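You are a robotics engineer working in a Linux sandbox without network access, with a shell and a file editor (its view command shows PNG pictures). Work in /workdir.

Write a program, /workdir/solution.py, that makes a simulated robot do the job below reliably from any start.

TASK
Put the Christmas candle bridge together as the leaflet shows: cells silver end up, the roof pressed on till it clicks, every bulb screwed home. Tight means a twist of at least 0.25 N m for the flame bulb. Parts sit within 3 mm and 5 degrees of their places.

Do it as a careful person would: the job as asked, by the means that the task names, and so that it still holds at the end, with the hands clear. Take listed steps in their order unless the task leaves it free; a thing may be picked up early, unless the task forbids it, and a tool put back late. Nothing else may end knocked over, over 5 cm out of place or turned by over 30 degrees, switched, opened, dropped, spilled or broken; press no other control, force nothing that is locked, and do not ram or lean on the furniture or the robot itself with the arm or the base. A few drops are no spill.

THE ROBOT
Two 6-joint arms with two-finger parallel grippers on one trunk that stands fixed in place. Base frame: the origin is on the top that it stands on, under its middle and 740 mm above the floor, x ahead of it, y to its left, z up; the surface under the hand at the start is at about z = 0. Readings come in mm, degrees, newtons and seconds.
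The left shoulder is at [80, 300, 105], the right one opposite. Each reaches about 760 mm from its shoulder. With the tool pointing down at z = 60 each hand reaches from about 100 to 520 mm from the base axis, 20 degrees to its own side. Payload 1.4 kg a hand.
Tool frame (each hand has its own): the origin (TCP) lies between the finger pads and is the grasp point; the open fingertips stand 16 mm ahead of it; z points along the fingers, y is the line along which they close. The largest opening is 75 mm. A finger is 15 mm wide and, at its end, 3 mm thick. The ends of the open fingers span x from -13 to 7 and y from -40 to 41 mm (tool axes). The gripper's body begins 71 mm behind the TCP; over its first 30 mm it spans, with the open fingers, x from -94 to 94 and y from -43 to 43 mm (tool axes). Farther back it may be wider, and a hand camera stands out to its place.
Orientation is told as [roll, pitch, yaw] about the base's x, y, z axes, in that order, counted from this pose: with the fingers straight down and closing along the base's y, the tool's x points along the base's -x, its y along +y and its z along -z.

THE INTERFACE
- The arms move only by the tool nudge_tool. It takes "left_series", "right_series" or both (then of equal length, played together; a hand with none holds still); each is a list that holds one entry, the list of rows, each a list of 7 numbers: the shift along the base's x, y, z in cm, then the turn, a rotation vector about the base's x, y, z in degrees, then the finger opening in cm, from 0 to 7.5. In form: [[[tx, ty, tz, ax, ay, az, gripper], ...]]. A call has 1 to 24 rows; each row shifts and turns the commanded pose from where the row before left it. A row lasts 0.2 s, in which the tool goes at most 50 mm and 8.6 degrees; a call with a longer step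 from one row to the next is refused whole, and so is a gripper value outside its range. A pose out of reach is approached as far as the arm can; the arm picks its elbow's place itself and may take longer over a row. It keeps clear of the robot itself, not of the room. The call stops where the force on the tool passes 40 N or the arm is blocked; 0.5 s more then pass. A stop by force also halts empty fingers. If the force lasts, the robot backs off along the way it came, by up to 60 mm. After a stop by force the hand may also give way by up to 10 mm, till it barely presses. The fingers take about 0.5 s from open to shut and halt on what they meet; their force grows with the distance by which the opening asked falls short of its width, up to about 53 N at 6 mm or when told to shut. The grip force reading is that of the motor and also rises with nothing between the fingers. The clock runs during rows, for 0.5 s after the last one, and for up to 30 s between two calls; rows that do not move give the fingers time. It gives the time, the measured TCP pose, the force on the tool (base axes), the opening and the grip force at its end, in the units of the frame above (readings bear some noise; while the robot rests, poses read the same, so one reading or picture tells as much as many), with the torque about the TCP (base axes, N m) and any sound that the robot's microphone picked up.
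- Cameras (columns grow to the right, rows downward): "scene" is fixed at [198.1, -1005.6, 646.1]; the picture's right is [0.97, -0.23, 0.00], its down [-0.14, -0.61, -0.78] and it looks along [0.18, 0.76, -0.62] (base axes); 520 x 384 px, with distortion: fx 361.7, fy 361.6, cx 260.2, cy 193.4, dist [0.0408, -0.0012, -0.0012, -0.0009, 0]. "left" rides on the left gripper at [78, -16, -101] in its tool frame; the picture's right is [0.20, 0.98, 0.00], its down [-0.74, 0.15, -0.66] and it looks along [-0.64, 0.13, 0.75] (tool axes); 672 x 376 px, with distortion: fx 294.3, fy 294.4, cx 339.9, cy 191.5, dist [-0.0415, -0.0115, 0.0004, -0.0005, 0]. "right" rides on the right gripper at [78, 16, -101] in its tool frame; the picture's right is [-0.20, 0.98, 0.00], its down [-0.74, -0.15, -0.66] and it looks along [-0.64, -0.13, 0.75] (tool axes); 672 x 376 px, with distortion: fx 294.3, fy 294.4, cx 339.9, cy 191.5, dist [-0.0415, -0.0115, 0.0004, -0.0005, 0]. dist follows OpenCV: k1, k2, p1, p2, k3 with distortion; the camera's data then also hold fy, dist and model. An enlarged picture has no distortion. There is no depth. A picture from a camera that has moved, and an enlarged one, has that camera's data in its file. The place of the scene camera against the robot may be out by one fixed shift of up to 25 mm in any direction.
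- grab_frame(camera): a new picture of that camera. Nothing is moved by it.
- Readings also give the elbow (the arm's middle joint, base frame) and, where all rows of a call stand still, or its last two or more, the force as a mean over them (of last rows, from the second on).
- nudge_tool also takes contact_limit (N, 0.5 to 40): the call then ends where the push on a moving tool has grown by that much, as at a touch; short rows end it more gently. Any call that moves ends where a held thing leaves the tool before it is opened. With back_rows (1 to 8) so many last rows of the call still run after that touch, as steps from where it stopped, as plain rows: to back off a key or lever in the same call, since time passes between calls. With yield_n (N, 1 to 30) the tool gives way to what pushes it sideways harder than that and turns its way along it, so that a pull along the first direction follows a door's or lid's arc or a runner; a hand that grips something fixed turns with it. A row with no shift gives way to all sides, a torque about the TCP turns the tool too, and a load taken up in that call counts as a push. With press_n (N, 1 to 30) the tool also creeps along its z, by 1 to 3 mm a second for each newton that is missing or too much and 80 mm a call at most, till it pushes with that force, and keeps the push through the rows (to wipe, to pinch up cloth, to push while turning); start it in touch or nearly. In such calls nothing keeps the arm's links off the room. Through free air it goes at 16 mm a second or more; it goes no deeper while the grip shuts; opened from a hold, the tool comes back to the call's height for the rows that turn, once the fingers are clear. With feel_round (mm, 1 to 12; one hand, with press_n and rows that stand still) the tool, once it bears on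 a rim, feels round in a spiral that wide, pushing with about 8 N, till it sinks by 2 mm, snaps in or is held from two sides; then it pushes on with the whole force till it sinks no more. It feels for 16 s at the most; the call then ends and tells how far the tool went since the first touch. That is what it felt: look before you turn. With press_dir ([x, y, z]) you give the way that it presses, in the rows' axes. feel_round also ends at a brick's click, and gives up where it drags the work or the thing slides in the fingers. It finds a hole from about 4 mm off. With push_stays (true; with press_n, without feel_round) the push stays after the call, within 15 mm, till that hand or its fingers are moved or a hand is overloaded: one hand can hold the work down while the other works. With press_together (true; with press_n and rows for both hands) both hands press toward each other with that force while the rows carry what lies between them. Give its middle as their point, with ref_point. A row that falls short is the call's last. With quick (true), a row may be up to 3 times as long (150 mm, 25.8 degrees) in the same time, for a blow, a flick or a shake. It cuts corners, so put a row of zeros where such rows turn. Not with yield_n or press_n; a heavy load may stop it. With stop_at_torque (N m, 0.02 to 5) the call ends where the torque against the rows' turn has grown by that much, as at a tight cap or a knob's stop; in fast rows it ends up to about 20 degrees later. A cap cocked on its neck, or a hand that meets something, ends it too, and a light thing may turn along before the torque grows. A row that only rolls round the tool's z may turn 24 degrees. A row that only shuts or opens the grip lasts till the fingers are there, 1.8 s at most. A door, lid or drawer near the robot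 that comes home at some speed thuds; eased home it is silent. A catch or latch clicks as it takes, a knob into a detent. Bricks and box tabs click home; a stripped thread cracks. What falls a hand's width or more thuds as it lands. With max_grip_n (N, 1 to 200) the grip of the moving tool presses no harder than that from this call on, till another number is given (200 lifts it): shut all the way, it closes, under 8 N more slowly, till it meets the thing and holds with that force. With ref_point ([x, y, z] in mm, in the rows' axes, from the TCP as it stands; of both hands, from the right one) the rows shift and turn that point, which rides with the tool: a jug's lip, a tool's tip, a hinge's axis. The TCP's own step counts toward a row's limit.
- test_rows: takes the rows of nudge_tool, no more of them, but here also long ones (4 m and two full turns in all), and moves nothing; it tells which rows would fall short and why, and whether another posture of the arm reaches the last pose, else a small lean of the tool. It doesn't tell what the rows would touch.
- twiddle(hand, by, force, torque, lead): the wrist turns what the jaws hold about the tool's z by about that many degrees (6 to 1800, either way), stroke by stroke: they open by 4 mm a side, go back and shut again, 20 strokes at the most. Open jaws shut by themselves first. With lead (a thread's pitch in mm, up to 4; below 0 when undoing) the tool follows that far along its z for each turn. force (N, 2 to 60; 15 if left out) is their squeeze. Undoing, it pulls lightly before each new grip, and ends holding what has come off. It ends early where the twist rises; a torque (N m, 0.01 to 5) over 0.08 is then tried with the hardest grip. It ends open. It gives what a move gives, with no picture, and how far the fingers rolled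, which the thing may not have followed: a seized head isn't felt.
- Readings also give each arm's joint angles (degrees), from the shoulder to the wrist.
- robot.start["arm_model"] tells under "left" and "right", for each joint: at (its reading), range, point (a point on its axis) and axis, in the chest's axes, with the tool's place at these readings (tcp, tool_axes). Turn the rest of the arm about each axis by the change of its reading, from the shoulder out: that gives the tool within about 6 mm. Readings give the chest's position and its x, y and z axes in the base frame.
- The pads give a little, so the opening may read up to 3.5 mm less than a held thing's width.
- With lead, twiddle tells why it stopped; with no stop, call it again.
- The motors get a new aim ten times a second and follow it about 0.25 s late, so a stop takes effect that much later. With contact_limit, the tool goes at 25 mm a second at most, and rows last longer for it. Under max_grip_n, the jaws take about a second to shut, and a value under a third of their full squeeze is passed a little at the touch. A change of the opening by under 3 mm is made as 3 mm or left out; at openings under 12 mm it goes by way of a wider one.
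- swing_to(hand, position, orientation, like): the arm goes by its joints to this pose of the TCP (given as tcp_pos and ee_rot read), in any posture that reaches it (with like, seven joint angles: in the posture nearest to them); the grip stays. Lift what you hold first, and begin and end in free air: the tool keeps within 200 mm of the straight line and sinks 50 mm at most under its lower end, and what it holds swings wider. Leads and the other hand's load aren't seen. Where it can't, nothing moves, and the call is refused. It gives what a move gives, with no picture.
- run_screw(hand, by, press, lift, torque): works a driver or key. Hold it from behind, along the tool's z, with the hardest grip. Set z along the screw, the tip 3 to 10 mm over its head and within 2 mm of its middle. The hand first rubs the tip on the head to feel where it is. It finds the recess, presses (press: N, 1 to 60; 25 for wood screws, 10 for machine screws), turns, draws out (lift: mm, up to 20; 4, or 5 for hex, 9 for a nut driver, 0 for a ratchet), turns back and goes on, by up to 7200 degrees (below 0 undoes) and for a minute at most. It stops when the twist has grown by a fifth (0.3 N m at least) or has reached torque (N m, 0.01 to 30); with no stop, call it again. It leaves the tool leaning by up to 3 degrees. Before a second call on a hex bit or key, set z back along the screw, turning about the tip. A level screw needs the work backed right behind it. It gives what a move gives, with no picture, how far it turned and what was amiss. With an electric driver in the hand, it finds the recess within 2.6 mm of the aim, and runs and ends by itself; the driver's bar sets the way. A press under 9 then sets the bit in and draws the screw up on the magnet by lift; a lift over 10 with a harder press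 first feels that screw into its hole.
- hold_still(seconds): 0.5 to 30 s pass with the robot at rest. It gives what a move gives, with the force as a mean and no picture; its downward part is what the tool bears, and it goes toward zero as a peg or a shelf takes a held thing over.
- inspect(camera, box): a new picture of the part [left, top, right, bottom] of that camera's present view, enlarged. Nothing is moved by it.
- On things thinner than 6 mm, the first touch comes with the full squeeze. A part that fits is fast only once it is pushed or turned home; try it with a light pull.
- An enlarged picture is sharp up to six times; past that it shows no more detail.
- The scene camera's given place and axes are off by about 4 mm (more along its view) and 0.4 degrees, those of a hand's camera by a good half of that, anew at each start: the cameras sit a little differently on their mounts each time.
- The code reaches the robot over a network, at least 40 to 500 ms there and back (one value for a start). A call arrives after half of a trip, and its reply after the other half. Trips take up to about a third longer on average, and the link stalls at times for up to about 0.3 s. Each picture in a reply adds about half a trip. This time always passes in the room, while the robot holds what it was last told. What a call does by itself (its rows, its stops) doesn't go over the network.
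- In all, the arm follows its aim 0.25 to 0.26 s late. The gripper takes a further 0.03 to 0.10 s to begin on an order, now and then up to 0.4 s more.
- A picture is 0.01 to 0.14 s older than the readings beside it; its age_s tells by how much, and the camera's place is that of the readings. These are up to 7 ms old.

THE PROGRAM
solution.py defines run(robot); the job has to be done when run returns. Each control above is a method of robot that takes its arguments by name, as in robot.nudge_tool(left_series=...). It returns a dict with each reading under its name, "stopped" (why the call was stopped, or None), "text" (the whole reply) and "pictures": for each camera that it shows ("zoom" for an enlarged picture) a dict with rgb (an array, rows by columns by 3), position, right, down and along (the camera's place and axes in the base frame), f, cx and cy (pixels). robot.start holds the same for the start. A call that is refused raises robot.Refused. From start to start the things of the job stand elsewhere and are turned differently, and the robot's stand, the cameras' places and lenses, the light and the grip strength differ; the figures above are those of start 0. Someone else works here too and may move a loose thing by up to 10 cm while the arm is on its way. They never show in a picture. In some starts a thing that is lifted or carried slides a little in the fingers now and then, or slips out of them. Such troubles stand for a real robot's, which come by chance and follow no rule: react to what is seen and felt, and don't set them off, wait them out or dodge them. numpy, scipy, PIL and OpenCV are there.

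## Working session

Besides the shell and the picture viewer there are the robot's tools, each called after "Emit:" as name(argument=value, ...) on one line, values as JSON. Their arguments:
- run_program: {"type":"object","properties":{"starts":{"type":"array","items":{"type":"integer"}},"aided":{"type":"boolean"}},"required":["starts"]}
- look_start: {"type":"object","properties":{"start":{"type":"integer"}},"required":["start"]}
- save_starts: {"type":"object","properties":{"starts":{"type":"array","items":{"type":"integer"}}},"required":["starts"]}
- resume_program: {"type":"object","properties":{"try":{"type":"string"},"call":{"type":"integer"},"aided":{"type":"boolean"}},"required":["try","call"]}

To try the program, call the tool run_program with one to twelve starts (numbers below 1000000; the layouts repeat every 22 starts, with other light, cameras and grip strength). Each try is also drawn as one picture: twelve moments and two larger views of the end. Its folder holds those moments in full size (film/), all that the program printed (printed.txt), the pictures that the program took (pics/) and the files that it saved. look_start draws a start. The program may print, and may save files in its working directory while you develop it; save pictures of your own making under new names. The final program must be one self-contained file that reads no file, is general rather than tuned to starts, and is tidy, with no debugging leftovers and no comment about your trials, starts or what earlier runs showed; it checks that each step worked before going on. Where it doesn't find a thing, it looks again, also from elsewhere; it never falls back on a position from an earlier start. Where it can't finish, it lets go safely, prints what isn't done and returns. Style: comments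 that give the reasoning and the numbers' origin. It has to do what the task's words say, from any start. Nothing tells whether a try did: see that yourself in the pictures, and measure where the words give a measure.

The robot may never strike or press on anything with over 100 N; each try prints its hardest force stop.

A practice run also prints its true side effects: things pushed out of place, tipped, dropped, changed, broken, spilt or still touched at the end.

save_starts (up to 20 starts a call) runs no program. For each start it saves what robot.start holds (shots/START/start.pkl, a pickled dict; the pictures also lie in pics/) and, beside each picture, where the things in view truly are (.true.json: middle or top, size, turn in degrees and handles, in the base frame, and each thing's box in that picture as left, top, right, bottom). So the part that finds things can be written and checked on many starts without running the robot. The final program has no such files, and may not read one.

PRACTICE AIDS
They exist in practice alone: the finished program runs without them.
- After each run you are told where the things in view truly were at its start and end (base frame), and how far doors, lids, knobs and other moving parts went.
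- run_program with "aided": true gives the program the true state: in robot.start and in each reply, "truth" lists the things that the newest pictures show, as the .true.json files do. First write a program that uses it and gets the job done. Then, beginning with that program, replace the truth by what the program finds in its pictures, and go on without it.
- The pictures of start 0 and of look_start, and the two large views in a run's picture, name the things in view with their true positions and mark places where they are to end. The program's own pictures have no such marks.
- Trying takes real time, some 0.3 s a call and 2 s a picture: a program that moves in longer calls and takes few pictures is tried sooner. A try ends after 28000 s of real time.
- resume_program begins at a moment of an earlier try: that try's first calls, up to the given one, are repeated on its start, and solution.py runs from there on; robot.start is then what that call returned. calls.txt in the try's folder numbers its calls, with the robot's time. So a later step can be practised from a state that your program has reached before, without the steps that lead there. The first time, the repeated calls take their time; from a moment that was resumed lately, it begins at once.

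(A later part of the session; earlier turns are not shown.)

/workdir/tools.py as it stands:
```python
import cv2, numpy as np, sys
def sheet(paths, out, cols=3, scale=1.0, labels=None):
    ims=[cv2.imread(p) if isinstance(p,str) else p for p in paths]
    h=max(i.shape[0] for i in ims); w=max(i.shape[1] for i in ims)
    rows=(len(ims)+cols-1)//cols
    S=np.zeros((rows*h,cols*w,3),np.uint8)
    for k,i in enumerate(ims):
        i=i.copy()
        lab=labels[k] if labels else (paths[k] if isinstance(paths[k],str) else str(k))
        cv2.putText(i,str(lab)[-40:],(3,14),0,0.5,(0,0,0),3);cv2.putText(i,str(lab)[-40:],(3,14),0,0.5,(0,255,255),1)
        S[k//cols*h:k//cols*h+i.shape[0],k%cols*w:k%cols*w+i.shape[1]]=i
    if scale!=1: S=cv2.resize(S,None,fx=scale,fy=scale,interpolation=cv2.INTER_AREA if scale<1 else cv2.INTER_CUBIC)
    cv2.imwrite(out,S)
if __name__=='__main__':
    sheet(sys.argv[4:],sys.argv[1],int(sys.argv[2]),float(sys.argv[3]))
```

```bash
cd /workdir; ls -R runs/004_start1; cat runs/004_start1/calls.txt; python3 tools.py tmp/a.png 2 1.5 runs/004_start1/pics/00[2-5]*.png
```

```text
runs/004_start1:
calls.txt
film
film.png
pics
printed.txt
solution.py

runs/004_start1/film:
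00_0s.png
01_0s.png
02_0s.png
03_0s.png
04_0s.png
05_0s.png
06_3s.png
07_3s.png
08_3s.png
09_3s.png
10_3s.png
11_3s.png

runs/004_start1/pics:
000_left.json
000_left.png
000_right.json
000_right.png
000_scene.json
000_scene.png
001_zoom.json
001_zoom.png
002_zoom.json
002_zoom.png
003_zoom.json
003_zoom.png
004_zoom.json
004_zoom.png
005_zoom.json
005_zoom.png
1 0.3 s inspect
2 1.0 s inspect
3 1.6 s inspect
4 2.2 s inspect
5 2.9 s inspect
```

View /workdir/tmp/a.png

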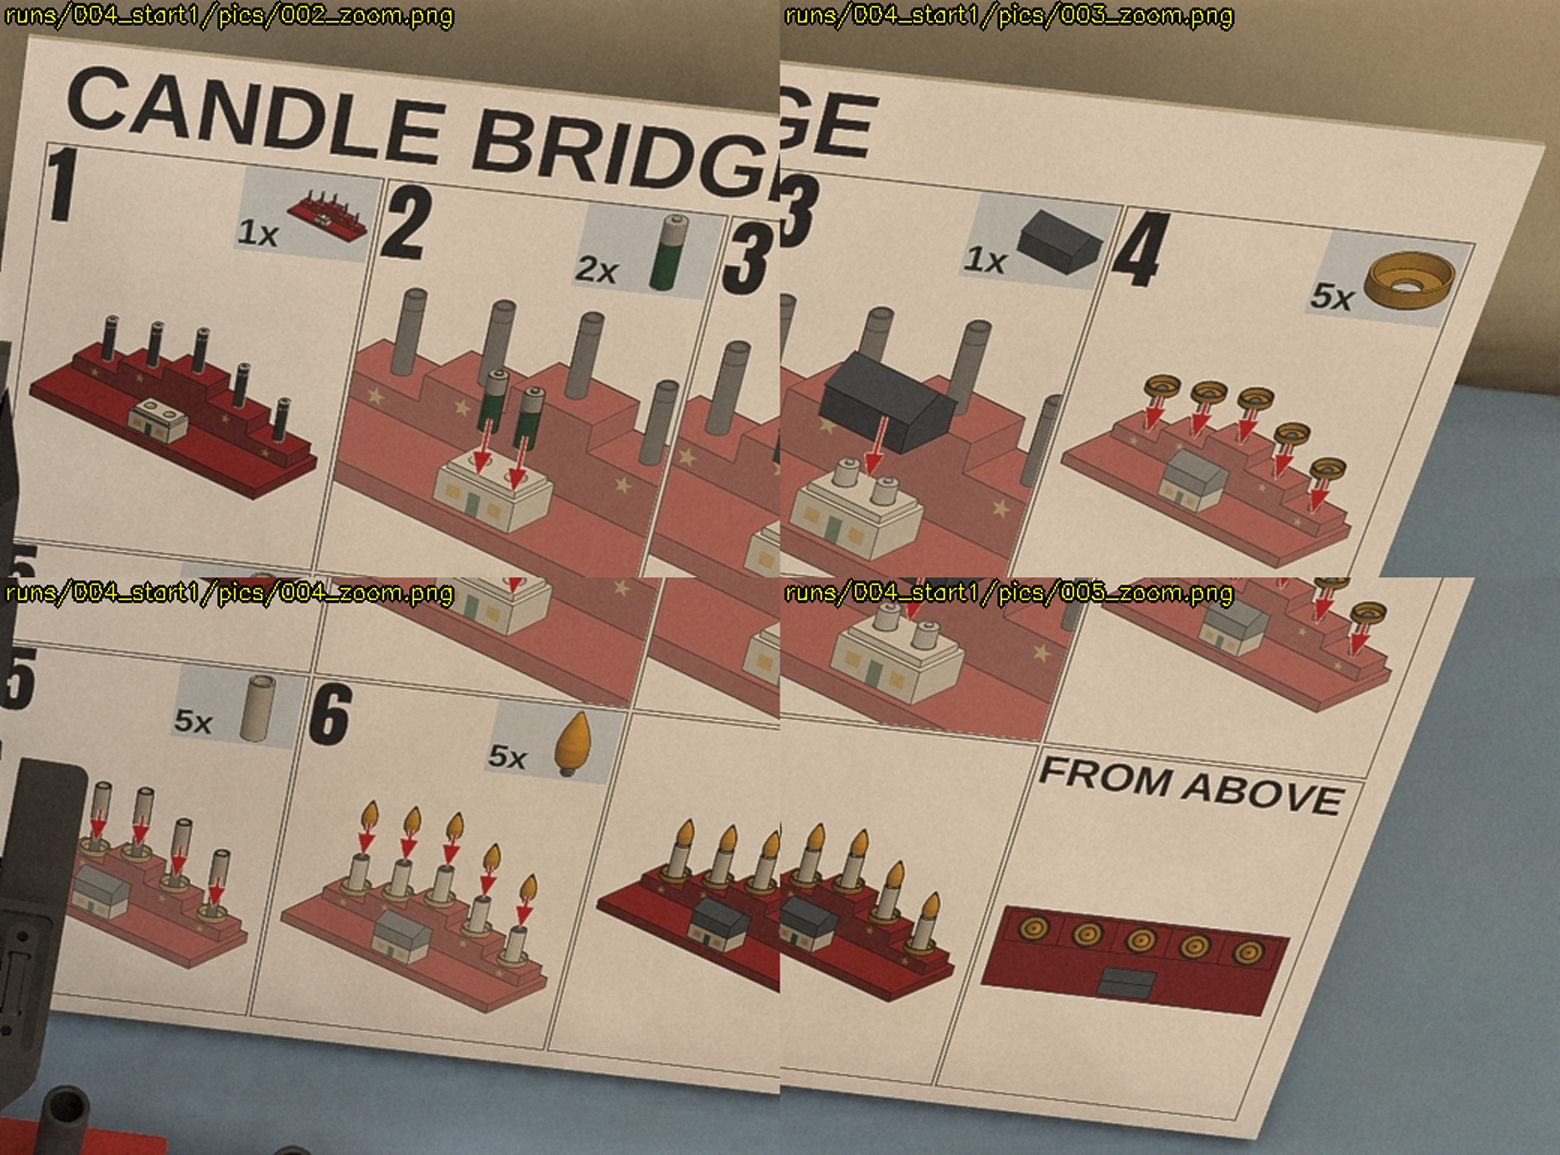

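View /workdir/runs/004_start1/film.png

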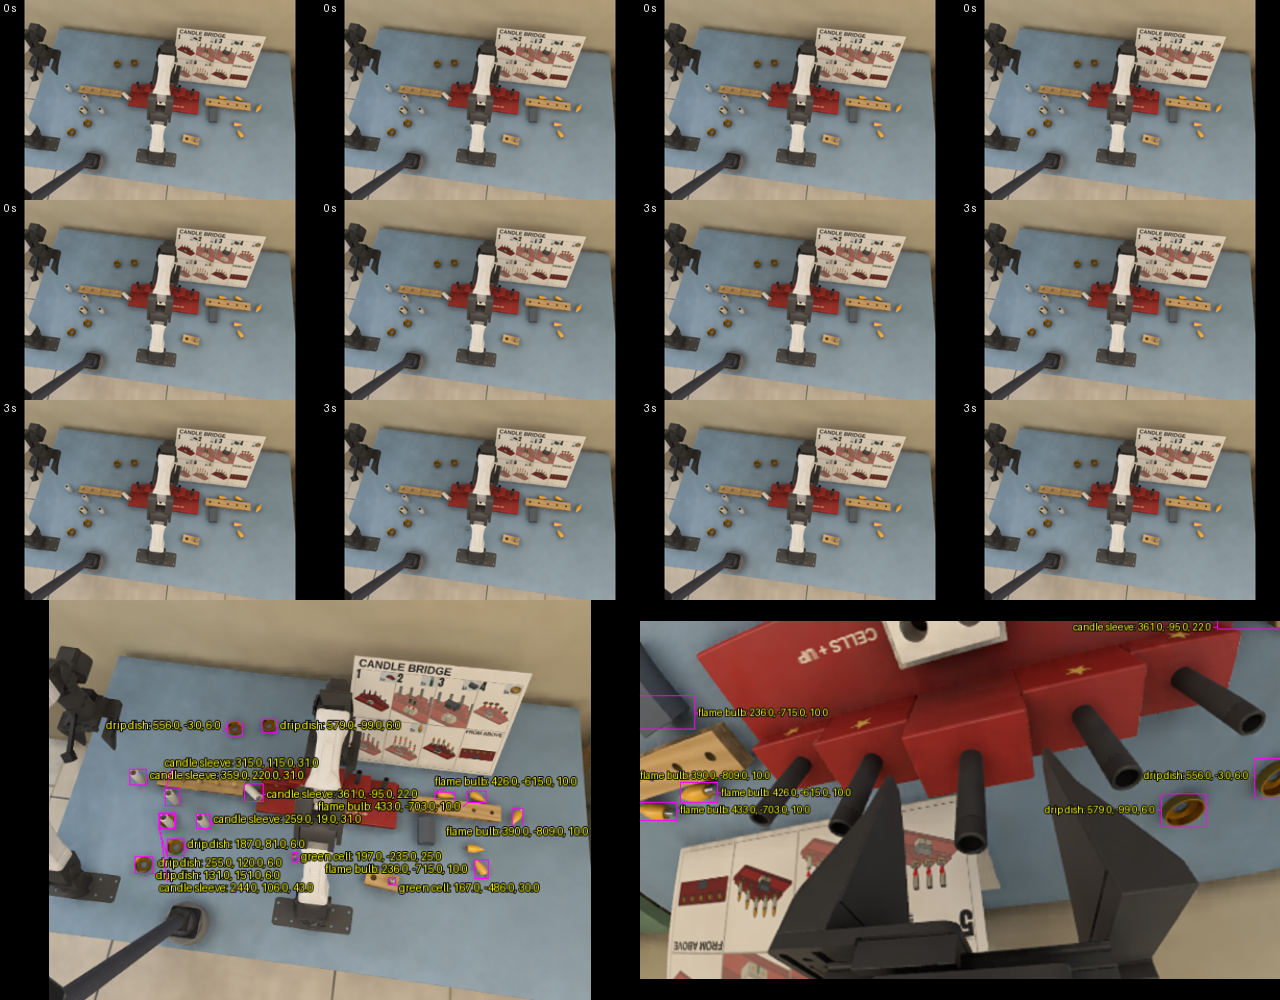

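```bash
cd /workdir; cat > solution.py <<'E'
import numpy as np, cv2, time, os
def run(robot):
    print(os.getcwd(), os.listdir('.'))
    def n(**k):
        t=time.time()
        r=robot.nudge_tool(**k)
        print('real',round(time.time()-t,2),'t',r['t'],list(r.get('pictures',{})),r['right_tcp_pos'],r['right_ee_rot'],r['right_ft_force'],r['stopped'])
        return r
    r=n(right_series=[[[0,0,2,0,0,0,7.5]]*5])
    print(r['text']); print(r.keys())
    r=n(right_series=[[[0,0,0,0,0,0,7.5]]*1])
    r=n(right_series=[[[0,0,0,0,0,0,7.5]]*1])
    for i in range(4):
        r=n(right_series=[[[0.1,0,0,0,0,0,7.5]]*1])
    for i in range(4):
        r=n(right_series=[[[-0.1,0,0,0,0,0,7.5]]*1])
    for i in range(4):
        r=n(right_series=[[[0,0.1,0,0,0,0,7.5]]*1])
    for i in range(4):
        r=n(right_series=[[[0,-0.1,0,0,0,0,7.5]]*1])
    for i in range(4):
        r=n(right_series=[[[0,0,-0.1,0,0,0,7.5]]*1])
    r=n(right_series=[[[-2,0,0,0,2,0,7.5]]*8])
    t=time.time(); r=robot.grab_frame(camera='right'); print('grab',time.time()-t, r.keys(), r['text'])
    t=time.time(); r=robot.grab_frame(camera='scene'); print('grab',time.time()-t)
    t=time.time(); r=robot.inspect(camera='right',box=[168,94,504,282]); print('insp',time.time()-t, r['pictures']['zoom']['rgb'].shape)
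    t=time.time(); r=robot.inspect(camera='right',box=[268,94,404,282]); print('insp',time.time()-t, r['pictures']['zoom']['rgb'].shape)
    t=time.time(); r=robot.hold_still(seconds=10); print('hold',time.time()-t, r['text'])
    t=time.time(); r=robot.test_rows(right_series=[[[0,0,0,0,90,0,7.5]]]); print('test',time.time()-t, r)
    t=time.time(); r=robot.swing_to(hand='right',position=[300,-300,250],orientation=[0,0,0]); print('swing',time.time()-t, r['text'])
E
```

```text
(no output)
```

Emit:
run_program(starts=[7])

```text
start 7: the program crashed; ended at 37 s after 31 calls; force stops 0; side effects: none; picture: runs/005_start7/film.png
truly, at the start (base frame, mm): drip dish middle [262.0, 169.0, 6.0], turned -91.0 degrees; candle sleeve middle [333.0, 53.0, 31.0], turned 41.0 degrees; drip dish middle [262.0, -260.0, 6.0], turned 167.0 degrees; candle sleeve middle [249.0, 94.0, 31.0], turned -99.0 degrees; drip dish middle [146.0, 130.0, 6.0], turned 51.0 degrees; candle sleeve middle [193.0, -89.0, 31.0], turned 73.0 degrees; drip dish middle [383.0, 239.0, 6.0], turned 56.0 degrees; candle sleeve middle [459.0, 156.0, 31.0], turned -178.0 degrees; drip dish middle [262.0, -75.0, 6.0], turned -87.0 degrees; candle sleeve middle [451.0, 75.0, 31.0], turned 133.0 degrees; green cell middle [188.0, -305.0, 25.0], turned -105.0 degrees; green cell middle [154.0, -429.0, 25.0], turned -136.0 degrees; flame bulb middle [301.0, -747.0, 10.0], turned -89.0 degrees; flame bulb middle [283.0, -628.0, 10.0], turned -42.0 degrees; flame bulb middle [445.0, -686.0, 10.0], turned -131.0 degrees; flame bulb middle [335.0, -540.0, 10.0], turned -40.0 degrees
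truly, at the end (base frame, mm): drip dish middle [262.0, 169.0, 6.0], turned -91.0 degrees; candle sleeve middle [333.0, 53.0, 31.0], turned 41.0 degrees; drip dish middle [262.0, -260.0, 6.0], turned 167.0 degrees; candle sleeve middle [249.0, 94.0, 31.0], turned -99.0 degrees; drip dish middle [146.0, 130.0, 6.0], turned 51.0 degrees; candle sleeve middle [193.0, -89.0, 31.0], turned 73.0 degrees; drip dish middle [383.0, 239.0, 6.0], turned 56.0 degrees; candle sleeve middle [459.0, 156.0, 31.0], turned -178.0 degrees; drip dish middle [262.0, -75.0, 6.0], turned -87.0 degrees; candle sleeve middle [451.0, 75.0, 31.0], turned 133.0 degrees; green cell middle [188.0, -305.0, 25.0], turned -105.0 degrees; green cell middle [154.0, -429.0, 25.0], turned -136.0 degrees; flame bulb middle [301.0, -747.0, 10.0], turned -89.0 degrees; flame bulb middle [283.0, -628.0, 10.0], turned -42.0 degrees; flame bulb middle [445.0, -686.0, 10.0], turned -131.0 degrees; flame bulb middle [335.0, -540.0, 10.0], turned -40.0 degrees
, 150.9] [-0.1, -0.2, -0.4] [3.6, -0.8, 0.4] None
real 0.64 t 20.8 [] [397.0, -299.0, 149.9] [-0.1, -0.1, -0.4] [4.6, 0.0, 1.6] None
real 0.6 t 21.8 [] [397.1, -298.6, 148.9] [-0.1, -0.1, -0.3] [4.3, 0.1, 1.9] None
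real 0.81 t 22.7 [] [397.2, -298.8, 148.9] [-0.1, -0.1, -0.4] [0.9, 0.6, -1.2] None
real 0.99 t 24.3 [] [330.2, -300.5, 148.5] [-0.2, 6.4, -0.6] [3.3, 0.8, 1.5] None
grab 0.6995234489440918 dict_keys(['stopped', 'text', 'taken', 'pictures']) taken
grab 0.6021544933319092
insp 0.6421496868133545 (378, 672, 3)
insp 0.6368319988250732 (378, 672, 3)
hold 6.042541265487671 t: 36.6
left_tcp_pos: [399.7, 296.7, 116.9]
left_ee_rot: [-0.4, -0.5, 0.3]
left_ft_force: [0.5, -0.6, 0.4]
left_mean force: [-0.01, -0.13, 0.09]
left_ft_torque: [-0.02, -0.02, -0.04]
left_finger_gap: 75.0
left_finger_force: 0.0
left_joint angles: [0.3, 24.5, 0.0, 76.4, 78.6, 89.6, 0.6]
left_elbow: [189.9, 298.9, 345.1]
right_tcp_pos: [329.7, -300.6, 148.6]
right_ee_rot: [-0.2, 6.4, -0.6]
right_ft_force: [1.8, 0.7, -0.1]
right_mean force: [2.49, 0.29, 0.67]
right_ft_torque: [-0.01, 0.02, -0.01]
right_finger_gap: 75.0
right_finger_force: 0.1
right_joint angles: [-0.1, 15.2, 0.0, 83.5, 87.8, 90.2, 0.5]
right_elbow: [148.9, -300.0, 360.1]
chest position: [0.1, -0.2, 105.1]
chest axes: [[1.0, 0.0, 0.0], [0.0, 1.0, 0.0], [0.0, 0.0, 1.0]]
test 0.4013512134552002 {'stopped': None, 'text': 'right hand would fall short: row 1 (row 1: joint 4 at its end (1 is at the shoulder); short by 1.0 mm and 90.0 degrees; no clear posture reaches the last pose from here)', 'right hand would fall short': 'row 1 (row 1: joint 4 at its end (1 is at the shoulder); short by 1.0 mm and 90.0 degrees; no clear posture reaches the last pose from here)', 'pictures': {}}
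Traceback (most recent call last):
  File "solution.py", line 30, in run
    t=time.time(); r=robot.swing_to(hand='right',position=[300,-300,250],orientation=[0,0,0]); print('swing',time.time()-t, r['text'])
                     ~~~~~~~~~~~~~~^^^^^^^^^^^^^^^^^^^^^^^^^^^^^^^^^^^^^^^^^^^^^^^^^^^^^^^^^^
Refused: it found no way there; nothing moved
```

```bash
cd /workdir; d=$(ls -d runs/*start7 | tail -1); cat $d/printed.txt; ls $d/pics | head -30
```

```text
/workdir/runs/005_start7 ['.link', 'solution.py', 'printed.txt', 'pics']
real 0.78 t 1.0 [] [400.0, -298.7, 155.9] [-0.1, -1.0, -0.4] [-0.7, -0.4, -0.2] None
t: 1.0
left_tcp_pos: [399.6, 296.7, 116.9]
left_ee_rot: [-0.4, -0.5, 0.3]
left_ft_force: [0.8, -0.9, 0.1]
left_ft_torque: [0.0, -0.01, -0.01]
left_finger_gap: 75.0
left_finger_force: 0.0
left_joint angles: [0.3, 24.5, 0.0, 76.4, 78.6, 89.6, 0.6]
left_elbow: [189.9, 298.9, 345.1]
right_tcp_pos: [400.0, -298.7, 155.9]
right_ee_rot: [-0.1, -1.0, -0.4]
right_ft_force: [-0.7, -0.4, -0.2]
right_ft_torque: [0.0, -0.04, 0.03]
right_finger_gap: 75.0
right_finger_force: 0.0
right_joint angles: [0.2, 25.3, 0.0, 66.4, 87.3, 90.1, 0.6]
right_elbow: [192.8, -299.9, 344.1]
right hand out of reach, approached as far as the arm can: row 2 (row 2: joint 4 at its end (1 is at the shoulder); short by 18.0 mm and 0.0 degrees)
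right joints allow a turn about the tool's z of: [120.0, -120.0]
chest position: [0.1, -0.2, 105.1]
chest axes: [[1.0, 0.0, 0.0], [0.0, 1.0, 0.0], [0.0, 0.0, 1.0]]
dict_keys(['stopped', 'text', 't', 'left_tcp_pos', 'left_ee_rot', 'left_ft_force', 'left_ft_torque', 'left_finger_gap', 'left_finger_force', 'left_joint angles', 'left_elbow', 'right_tcp_pos', 'right_ee_rot', 'right_ft_force', 'right_ft_torque', 'right_finger_gap', 'right_finger_force', 'right_joint angles', 'right_elbow', 'right hand out of reach, approached as far as the arm can', "right joints allow a turn about the tool's z of", 'chest position', 'chest axes', 'pictures'])
real 0.63 t 2.0 [] [399.2, -298.7, 155.7] [-0.1, -0.9, -0.4] [-1.0, 0.4, -0.2] None
real 0.65 t 3.0 [] [399.2, -298.7, 155.7] [-0.1, -0.9, -0.4] [-0.5, -0.4, 0.4] None
real 0.61 t 3.9 [] [399.4, -299.0, 155.4] [-0.1, -0.9, -0.4] [-2.2, 0.4, -1.4] None
real 0.77 t 5.0 [] [400.1, -298.9, 155.1] [-0.1, -0.8, -0.4] [-4.9, 0.3, -2.5] None
real 0.88 t 6.0 [] [401.8, -299.4, 154.4] [-0.1, -0.9, -0.4] [-4.4, 0.4, -2.0] None
real 0.63 t 7.0 [] [402.7, -299.0, 154.1] [-0.1, -0.9, -0.4] [-4.2, -0.2, -2.1] None
real 0.7 t 7.9 [] [402.4, -299.4, 154.2] [-0.1, -0.8, -0.5] [0.7, 0.7, 0.8] None
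real 0.69 t 9.1 [] [399.6, -298.7, 151.8] [-0.1, -0.2, -0.4] [1.4, -1.0, -1.2] None
real 0.56 t 10.0 [] [399.2, -298.8, 151.9] [-0.1, -0.2, -0.4] [4.9, 0.2, 1.1] None
real 0.57 t 11.0 [] [398.1, -298.7, 151.9] [-0.1, -0.1, -0.4] [5.2, -0.6, 1.7] None
real 0.77 t 11.9 [] [398.0, -298.2, 151.8] [-0.1, -0.1, -0.3] [-0.9, -0.2, -0.9] None
real 0.56 t 12.9 [] [398.7, -297.7, 152.8] [-0.1, -0.3, -0.2] [-1.9, 0.3, -2.0] None
real 0.61 t 13.9 [] [397.5, -296.5, 151.8] [-0.1, -0.1, 0.0] [4.9, -0.4, 1.2] None
real 0.57 t 14.8 [] [397.6, -296.1, 151.6] [-0.1, -0.1, 0.0] [-0.1, -0.4, -0.5] None
real 0.68 t 16.0 [] [397.7, -296.7, 151.7] [-0.1, -0.1, -0.1] [0.9, -0.1, -0.2] None
real 0.79 t 17.0 [] [397.6, -297.5, 151.7] [-0.1, -0.1, -0.2] [5.0, 0.4, 1.4] None
real 0.62 t 17.9 [] [397.6, -298.5, 151.6] [-0.1, -0.1, -0.3] [1.2, 0.0, -0.4] None
real 0.63 t 18.9 [] [397.2, -299.4, 151.7] [-0.1, -0.1, -0.4] [5.2, 0.4, 1.8] None
real 0.6 t 19.9 [] [397.7, -299.4, 150.9] [-0.1, -0.2, -0.4] [3.6, -0.8, 0.4] None
real 0.64 t 20.8 [] [397.0, -299.0, 149.9] [-0.1, -0.1, -0.4] [4.6, 0.0, 1.6] None
real 0.6 t 21.8 [] [397.1, -298.6, 148.9] [-0.1, -0.1, -0.3] [4.3, 0.1, 1.9] None
real 0.81 t 22.7 [] [397.2, -298.8, 148.9] [-0.1, -0.1, -0.4] [0.9, 0.6, -1.2] None
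real 0.99 t 24.3 [] [330.2, -300.5, 148.5] [-0.2, 6.4, -0.6] [3.3, 0.8, 1.5] None
grab 0.6995234489440918 dict_keys(['stopped', 'text', 'taken', 'pictures']) taken
grab 0.6021544933319092
insp 0.6421496868133545 (378, 672, 3)
insp 0.6368319988250732 (378, 672, 3)
hold 6.042541265487671 t: 36.6
left_tcp_pos: [399.7, 296.7, 116.9]
left_ee_rot: [-0.4, -0.5, 0.3]
left_ft_force: [0.5, -0.6, 0.4]
left_mean force: [-0.01, -0.13, 0.09]
left_ft_torque: [-0.02, -0.02, -0.04]
left_finger_gap: 75.0
left_finger_force: 0.0
left_joint angles: [0.3, 24.5, 0.0, 76.4, 78.6, 89.6, 0.6]
left_elbow: [189.9, 298.9, 345.1]
right_tcp_pos: [329.7, -300.6, 148.6]
right_ee_rot: [-0.2, 6.4, -0.6]
right_ft_force: [1.8, 0.7, -0.1]
right_mean force: [2.49, 0.29, 0.67]
right_ft_torque: [-0.01, 0.02, -0.01]
right_finger_gap: 75.0
right_finger_force: 0.1
right_joint angles: [-0.1, 15.2, 0.0, 83.5, 87.8, 90.2, 0.5]
right_elbow: [148.9, -300.0, 360.1]
chest position: [0.1, -0.2, 105.1]
chest axes: [[1.0, 0.0, 0.0], [0.0, 1.0, 0.0], [0.0, 0.0, 1.0]]
test 0.4013512134552002 {'stopped': None, 'text': 'right hand would fall short: row 1 (row 1: joint 4 at its end (1 is at the shoulder); short by 1.0 mm and 90.0 degrees; no clear posture reaches the last pose from here)', 'right hand would fall short': 'row 1 (row 1: joint 4 at its end (1 is at the shoulder); short by 1.0 mm and 90.0 degrees; no clear posture reaches the last pose from here)', 'pictures': {}}
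Traceback (most recent call last):
  File "solution.py", line 30, in run
    t=time.time(); r=robot.swing_to(hand='right',position=[300,-300,250],orientation=[0,0,0]); print('swing',time.time()-t, r['text'])
                     ~~~~~~~~~~~~~~^^^^^^^^^^^^^^^^^^^^^^^^^^^^^^^^^^^^^^^^^^^^^^^^^^^^^^^^^^
Refused: it found no way there; nothing moved
000_left.json
000_left.png
000_right.json
000_right.png
000_scene.json
000_scene.png
029_right.json
029_right.png
030_scene.json
030_scene.png
031_zoom.json
031_zoom.png
032_zoom.json
032_zoom.png
```

```bash
cd /workdir; cat > solution.py <<'E'
import numpy as np, cv2, time, os
def proj(p,X):
    d=np.array(X,float)-p['position']; z=d@p['along']
    return p['cx']+p['f']*(d@p['right'])/z, p['cy']+p['f']*(d@p['down'])/z, p['f']/z
def run(robot):
    s=robot.start; p=s['pictures']['scene']
    def zoom(X,w):
        u,v,k=proj(p,X); h=w*k/2
        try: robot.inspect(camera='scene',box=[int(u-h),int(v-h*.74),int(u+h),int(v+h*.74)])
        except robot.Refused as e: print(e)
    zoom(np.array(s['right_tcp_pos'])+[0,0,90],400)
    zoom(np.array(s['left_tcp_pos'])+[0,0,90],400)
    robot.nudge_tool(right_series=[[[0,0,0.3,0,-3,0,7.5]]*8+[[-0.5,-2.0,0.0,0,0,-2.5,7.5]]*14])
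    rgb=p['rgb'].astype(int); m=((rgb[...,0]>1.9*rgb[...,1])&(rgb[...,0]>80)&(rgb[...,0]>1.9*rgb[...,2])&(abs(rgb[...,1]-rgb[...,2])<15))
    q=robot.grab_frame(camera='scene')['pictures']['scene']
    rgb=q['rgb'].astype(int); m=((rgb[...,0]>1.9*rgb[...,1])&(rgb[...,0]>80)&(rgb[...,0]>1.9*rgb[...,2])&(abs(rgb[...,1]-rgb[...,2])<15))
    n,l,st,c=cv2.connectedComponentsWithStats(m.astype(np.uint8)); i=1+np.argmax(st[1:,4]); u,v=c[i]
    d=p['along']+p['right']*(u-p['cx'])/p['f']+p['down']*(v-p['cy'])/p['f']; X=p['position']+d*(30-p['position'][2])/d[2]
    print(X); X[2]=55
    zoom(X,450)
    for dy in (-110,0,110): zoom(X+[0,dy,0],230)
E
```

```text
(no output)
```

Emit:
run_program(starts=[4,6,10,12,20,1])

```text
start 4: the program ran to its end; ended at 6 s after 8 calls; force stops 0; side effects: none; picture: runs/006_start4/film.png
truly, at the start (base frame, mm): drip dish middle [298.0, 95.0, 6.0], turned -79.0 degrees; candle sleeve middle [85.0, 86.0, 18.0], turned 48.0 degrees; drip dish middle [116.0, 73.0, 6.0], turned -66.0 degrees; candle sleeve middle [269.0, -77.0, 31.0], turned 164.0 degrees; drip dish middle [532.0, 161.0, 6.0], turned -167.0 degrees; candle sleeve middle [303.0, 25.0, 31.0], turned 104.0 degrees; drip dish middle [250.0, -255.0, 6.0], turned -18.0 degrees; candle sleeve middle [211.0, 85.0, 31.0], turned 180.0 degrees; drip dish middle [195.0, -135.0, 6.0], turned 73.0 degrees; candle sleeve middle [192.0, 9.0, 31.0], turned 84.0 degrees; green cell middle [194.0, -290.0, 25.0], turned 64.0 degrees; green cell middle [292.0, -593.0, 25.0], turned -108.0 degrees; flame bulb middle [463.0, -661.0, 10.0], turned 12.0 degrees; flame bulb middle [482.0, -471.0, 10.0], turned -117.0 degrees; flame bulb middle [178.0, -604.0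, 10.0], turned 79.0 degrees; flame bulb middle [347.0, -538.0, 10.0], turned -114.0 degrees
truly, at the end (base frame, mm): drip dish middle [298.0, 95.0, 6.0], turned -79.0 degrees; candle sleeve middle [85.0, 86.0, 18.0], turned 48.0 degrees; drip dish middle [116.0, 73.0, 6.0], turned -66.0 degrees; candle sleeve middle [269.0, -77.0, 31.0], turned 164.0 degrees; drip dish middle [532.0, 161.0, 6.0], turned -167.0 degrees; candle sleeve middle [303.0, 25.0, 31.0], turned 104.0 degrees; drip dish middle [250.0, -255.0, 6.0], turned -18.0 degrees; candle sleeve middle [211.0, 85.0, 31.0], turned 180.0 degrees; drip dish middle [195.0, -135.0, 6.0], turned 73.0 degrees; candle sleeve middle [192.0, 9.0, 31.0], turned 84.0 degrees; green cell middle [194.0, -290.0, 25.0], turned 64.0 degrees; green cell middle [292.0, -593.0, 25.0], turned -108.0 degrees; flame bulb middle [463.0, -661.0, 10.0], turned 12.0 degrees; flame bulb middle [482.0, -471.0, 10.0], turned -117.0 degrees; flame bulb middle [178.0, -604.0, 10.0], turned 79.0 degrees; flame bulb middle [347.0, -538.0, 10.0], turned -114.0 degrees
[ 384.33013945 -334.11864999   30.        ]

start 6: the program ran to its end; ended at 8 s after 8 calls; force stops 0; side effects: none; picture: runs/006_start6/film.png
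truly, at the start (base frame, mm): drip dish middle [213.0, 450.0, 6.0], turned -1.0 degrees; candle sleeve middle [221.0, 396.0, 31.0], turned -154.0 degrees; drip dish middle [173.0, 58.0, 6.0], turned -112.0 degrees; candle sleeve middle [465.0, 291.0, 31.0], turned 160.0 degrees; drip dish middle [539.0, 110.0, 6.0], turned -63.0 degrees; candle sleeve middle [476.0, 207.0, 31.0], turned 107.0 degrees; drip dish middle [318.0, 248.0, 6.0], turned 131.0 degrees; candle sleeve middle [209.0, -15.0, 31.0], turned -143.0 degrees; drip dish middle [213.0, 188.0, 6.0], turned 73.0 degrees; candle sleeve middle [217.0, 302.0, 31.0], turned -135.0 degrees; green cell middle [201.0, -58.0, 25.0], turned 17.0 degrees; green cell middle [465.0, -294.0, 25.0], turned 86.0 degrees; flame bulb middle [356.0, -568.0, 10.0], turned -88.0 degrees; flame bulb middle [265.0, -462.0, 10.0], turned -151.0 degrees; flame bulb middle [461.0, -529.0, 10.0], turned 30.0 degrees; flame bulb middle [347.0, -416.0, 10.0], turned -125.0 degrees
truly, at the end (base frame, mm): drip dish middle [213.0, 450.0, 6.0], turned -1.0 degrees; candle sleeve middle [221.0, 396.0, 31.0], turned -154.0 degrees; drip dish middle [173.0, 58.0, 6.0], turned -112.0 degrees; candle sleeve middle [465.0, 291.0, 31.0], turned 160.0 degrees; drip dish middle [539.0, 110.0, 6.0], turned -63.0 degrees; candle sleeve middle [476.0, 207.0, 31.0], turned 107.0 degrees; drip dish middle [318.0, 248.0, 6.0], turned 131.0 degrees; candle sleeve middle [209.0, -15.0, 31.0], turned -143.0 degrees; drip dish middle [213.0, 188.0, 6.0], turned 73.0 degrees; candle sleeve middle [217.0, 302.0, 31.0], turned -135.0 degrees; green cell middle [201.0, -58.0, 25.0], turned 17.0 degrees; green cell middle [465.0, -294.0, 25.0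], turned 86.0 degrees; flame bulb middle [356.0, -568.0, 10.0], turned -88.0 degrees; flame bulb middle [265.0, -462.0, 10.0], turned -151.0 degrees; flame bulb middle [461.0, -529.0, 10.0], turned 30.0 degrees; flame bulb middle [347.0, -416.0, 10.0], turned -125.0 degrees
[370.97478069 -59.63130574  30.        ]

start 10: the program ran to its end; ended at 7 s after 8 calls; force stops 0; side effects: none; picture: runs/006_start10/film.png
truly, at the start (base frame, mm): drip dish middle [461.0, 279.0, 6.0], turned 3.0 degrees; candle sleeve middle [274.0, 538.0, 31.0], turned -128.0 degrees; drip dish middle [193.0, 572.0, 6.0], turned 5.0 degrees; candle sleeve middle [367.0, 256.0, 23.0], turned -36.0 degrees; candle sleeve middle [212.0, 423.0, 31.0], turned 172.0 degrees; drip dish middle [258.0, 295.0, 6.0], turned -4.0 degrees; candle sleeve middle [255.0, 110.0, 19.0], turned 79.0 degrees; drip dish middle [223.0, 106.0, 6.0], turned -118.0 degrees; candle sleeve middle [433.0, 494.0, 31.0], turned 43.0 degrees; green cell middle [258.0, -19.0, 25.0], turned -100.0 degrees; green cell middle [201.0, -309.0, 25.0], turned -72.0 degrees; flame bulb middle [277.0, -376.0, 10.0], turned -21.0 degrees; flame bulb middle [365.0, -486.0, 10.0], turned 177.0 degrees; flame bulb middle [319.0, -410.0, 10.0], turned 30.0 degrees; flame bulb middle [441.0, -462.0, 10.0], turned -81.0 degrees; flame bulb middle [466.0, -389.0, 10.0], turned 8.0 degrees
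truly, at the end (base frame, mm): drip dish middle [461.0, 279.0, 6.0], turned 3.0 degrees; candle sleeve middle [274.0, 538.0, 31.0], turned -128.0 degrees; drip dish middle [193.0, 572.0, 6.0], turned 5.0 degrees; candle sleeve middle [367.0, 256.0, 23.0], turned -36.0 degrees; candle sleeve middle [212.0, 423.0, 31.0], turned 172.0 degrees; drip dish middle [258.0, 295.0, 6.0], turned -4.0 degrees; candle sleeve middle [255.0, 110.0, 19.0], turned 79.0 degrees; drip dish middle [223.0, 106.0, 6.0], turned -118.0 degrees; candle sleeve middle [433.0, 494.0, 31.0], turned 43.0 degrees; green cell middle [258.0, -19.0, 25.0], turned -100.0 degrees; green cell middle [201.0, -309.0, 25.0], turned -72.0 degrees; flame bulb middle [277.0, -376.0, 10.0], turned -21.0 degrees; flame bulb middle [365.0, -486.0, 10.0], turned 177.0 degrees; flame bulb middle [319.0, -410.0, 10.0], turned 30.0 degrees; flame bulb middle [441.0, -462.0, 10.0], turned -81.0 degrees; flame bulb middle [466.0, -389.0, 10.0], turned 8.0 degrees
[398.47454696 -46.78796547  30.        ]

start 12: the program ran to its end; ended at 8 s after 8 calls; force stops 0; side effects: none; picture: runs/006_start12/film.png
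truly, at the start (base frame, mm): drip dish middle [499.0, 310.0, 6.0], turned -133.0 degrees; candle sleeve middle [332.0, 181.0, 31.0], turned -169.0 degrees; drip dish middle [158.0, 64.0, 6.0], turned 21.0 degrees; candle sleeve middle [320.0, 400.0, 31.0], turned -101.0 degrees; drip dish middle [255.0, 61.0, 6.0], turned -110.0 degrees; candle sleeve middle [228.0, 293.0, 31.0], turned -63.0 degrees; drip dish middle [82.0, 169.0, 6.0], turned -144.0 degrees; candle sleeve middle [327.0, 355.0, 10.0], turned 90.0 degrees; drip dish middle [209.0, -119.0, 6.0], turned 167.0 degrees; candle sleeve middle [370.0, 245.0, 43.0], turned -37.0 degrees; green cell middle [189.0, -312.0, 25.0], turned -136.0 degrees; flame bulb middle [338.0, -611.0, 10.0], turned -89.0 degrees; flame bulb middle [433.0, -611.0, 10.0], turned 155.0 degrees; flame bulb middle [483.0, -409.0, 10.0], turned 142.0 degrees; flame bulb middle [340.0, -359.0, 10.0], turned 55.0 degrees; flame bulb middle [480.0, -459.0, 10.0], turned 180.0 degrees
truly, at the end (base frame, mm): drip dish middle [499.0, 310.0, 6.0], turned -133.0 degrees; candle sleeve middle [332.0, 181.0, 31.0], turned -169.0 degrees; drip dish middle [158.0, 64.0, 6.0], turned 21.0 degrees; candle sleeve middle [320.0, 400.0, 31.0], turned -101.0 degrees; drip dish middle [255.0, 61.0, 6.0], turned -110.0 degrees; candle sleeve middle [228.0, 293.0, 31.0], turned -63.0 degrees; drip dish middle [82.0, 169.0, 6.0], turned -144.0 degrees; candle sleeve middle [327.0, 355.0, 10.0], turned 90.0 degrees; drip dish middle [209.0, -119.0, 6.0], turned 167.0 degrees; candle sleeve middle [370.0, 245.0, 43.0], turned -37.0 degrees; green cell middle [189.0, -312.0, 25.0], turned -136.0 degrees; flame bulb middle [338.0, -611.0,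 10.0], turned -89.0 degrees; flame bulb middle [433.0, -611.0, 10.0], turned 155.0 degrees; flame bulb middle [483.0, -409.0, 10.0], turned 142.0 degrees; flame bulb middle [340.0, -359.0, 10.0], turned 55.0 degrees; flame bulb middle [480.0, -459.0, 10.0], turned 180.0 degrees
[ 348.09250673 -226.73760055   30.        ]

start 20: the program ran to its end; ended at 5 s after 8 calls; force stops 0; side effects: none; picture: runs/006_start20/film.png
truly, at the start (base frame, mm): drip dish middle [135.0, 219.0, 6.0], turned 105.0 degrees; candle sleeve middle [13.0, -134.0, 31.0], turned -47.0 degrees; drip dish middle [208.0, -275.0, 6.0], turned -172.0 degrees; drip dish middle [138.0, -125.0, 6.0], turned -125.0 degrees; candle sleeve middle [15.0, 105.0, 31.0], turned 41.0 degrees; drip dish middle [311.0, 178.0, 6.0], turned -83.0 degrees; candle sleeve middle [107.0, -42.0, 31.0], turned 69.0 degrees; drip dish middle [320.0, -300.0, 6.0], turned 130.0 degrees; candle sleeve middle [105.0, -189.0, 31.0], turned 59.0 degrees; green cell middle [163.0, -347.0, 25.0], turned 126.0 degrees; green cell middle [386.0, -492.0, 25.0], turned 109.0 degrees; flame bulb middle [700.0, -601.0, 10.0], turned -162.0 degrees; flame bulb middle [538.0, -408.0, 10.0], turned 147.0 degrees; flame bulb middle [355.0, -339.0, 10.0], turned -61.0 degrees; flame bulb middle [725.0, -402.0, 10.0], turned 152.0 degrees; flame bulb middle [638.0, -363.0, 10.0], turned 134.0 degrees
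truly, at the end (base frame, mm): drip dish middle [135.0, 219.0, 6.0], turned 105.0 degrees; candle sleeve middle [13.0, -134.0, 31.0], turned -47.0 degrees; drip dish middle [208.0, -275.0, 6.0], turned -172.0 degrees; drip dish middle [138.0, -125.0, 6.0], turned -125.0 degrees; candle sleeve middle [15.0, 105.0, 31.0], turned 41.0 degrees; drip dish middle [311.0, 178.0, 6.0], turned -83.0 degrees; candle sleeve middle [107.0, -42.0, 31.0], turned 69.0 degrees; drip dish middle [320.0, -300.0, 6.0], turned 130.0 degrees; candle sleeve middle [105.0, -189.0, 31.0], turned 59.0 degrees; green cell middle [163.0, -347.0, 25.0], turned 126.0 degrees; green cell middle [386.0, -492.0, 25.0], turned 109.0 degrees; flame bulb middle [700.0, -601.0, 10.0], turned -162.0 degrees; flame bulb middle [538.0, -408.0, 10.0], turned 147.0 degrees; flame bulb middle [355.0, -339.0, 10.0], turned -61.0 degrees; flame bulb middle [725.0, -402.0, 10.0], turned 152.0 degrees; flame bulb middle [638.0, -363.0, 10.0], turned 134.0 degrees
-20 is not a number from 0 to 520
[ 438.86110846 -288.24157081   30.        ]

start 1: the program ran to its end; ended at 10 s after 8 calls; force stops 0; side effects: none; picture: runs/006_start1/film.png
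truly, at the start (base frame, mm): drip dish middle [255.0, 120.0, 6.0], turned -81.0 degrees; candle sleeve middle [361.0, -95.0, 22.0], turned -130.0 degrees; drip dish middle [131.0, 151.0, 6.0], turned -84.0 degrees; candle sleeve middle [359.0, 220.0, 31.0], turned -7.0 degrees; drip dish middle [579.0, -99.0, 6.0], turned 53.0 degrees; candle sleeve middle [315.0, 115.0, 31.0], turned -70.0 degrees; drip dish middle [556.0, -3.0, 6.0], turned -81.0 degrees; candle sleeve middle [259.0, 19.0, 31.0], turned 122.0 degrees; drip dish middle [187.0, 81.0, 6.0], turned -23.0 degrees; candle sleeve middle [244.0, 106.0, 43.0], turned 8.0 degrees; green cell middle [197.0, -235.0, 25.0], turned 117.0 degrees; green cell middle [167.0, -486.0, 30.0], turned -96.0 degrees; flame bulb middle [433.0, -703.0, 10.0], turned -25.0 degrees; flame bulb middle [390.0, -809.0, 10.0], turned 150.0 degrees; flame bulb middle [426.0, -615.0, 10.0], turned -91.0 degrees; flame bulb middle [236.0, -715.0, 10.0], turned 36.0 degrees
truly, at the end (base frame, mm): drip dish middle [255.0, 120.0, 6.0], turned -81.0 degrees; candle sleeve middle [361.0, -95.0, 22.0], turned -130.0 degrees; drip dish middle [131.0, 151.0, 6.0], turned -84.0 degrees; candle sleeve middle [359.0, 220.0, 31.0], turned -7.0 degrees; drip dish middle [579.0, -99.0, 6.0], turned 53.0 degrees; candle sleeve middle [315.0, 115.0, 31.0], turned -70.0 degrees; drip dish middle [556.0, -3.0, 6.0], turned -81.0 degrees; candle sleeve middle [259.0, 19.0, 31.0], turned 122.0 degrees; drip dish middle [187.0, 81.0, 6.0], turned -23.0 degrees; candle sleeve middle [244.0, 106.0, 43.0], turned 8.0 degrees; green cell middle [197.0, -235.0, 25.0], turned 117.0 degrees; green cell middle [167.0, -486.0, 30.0], turned -96.0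 degrees; flame bulb middle [433.0, -703.0, 10.0], turned -25.0 degrees; flame bulb middle [390.0, -809.0, 10.0], turned 150.0 degrees; flame bulb middle [426.0, -615.0, 10.0], turned -91.0 degrees; flame bulb middle [236.0, -715.0, 10.0], turned 36.0 degrees
-41 is not a number from 0 to 520
[ 381.53641446 -273.35357422   30.        ]
```

```bash
cd /workdir; ls runs; python3 tools.py tmp/a.png 3 1 runs/00[6-9]*/pics/00[12]_zoom.png runs/01*/pics/001_zoom.png | head
```

```text
002_start1
004_start1
005_start7
006_start1
006_start10
006_start12
006_start20
006_start4
006_start6[ WARN:0@0.060] global loadsave.cpp:275 findDecoder imread_('runs/01*/pics/001_zoom.png'): can't open/read file: check file path/integrity
Traceback (most recent call last):
  File "/workdir/tools.py", line 15, in <module>
    sheet(sys.argv[4:],sys.argv[1],int(sys.argv[2]),float(sys.argv[3]))
    ~~~~~^^^^^^^^^^^^^^^^^^^^^^^^^^^^^^^^^^^^^^^^^^^^^^^^^^^^^^^^^^^^^^
  File "/workdir/tools.py", line 4, in sheet
    h=max(i.shape[0] for i in ims); w=max(i.shape[1] for i in ims)
  File "/workdir/tools.py", line 4, in <genexpr>
    h=max(i.shape[0] for i in ims); w=max(i.shape[1] for i in ims)
          ^^^^^^^
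AttributeError: 'NoneType' object has no attribute 'shape'
```

```bash
cd /workdir; python3 tools.py tmp/a.png 3 1 runs/006_start{4,6,10,12}/pics/00[12]_zoom.png runs/006_start20/pics/000_scene.png;  python3 tools.py tmp/b.png 3 1 runs/006_start{4,6,10}/pics/00[578]_zoom.png
```

```text
(no output)
```

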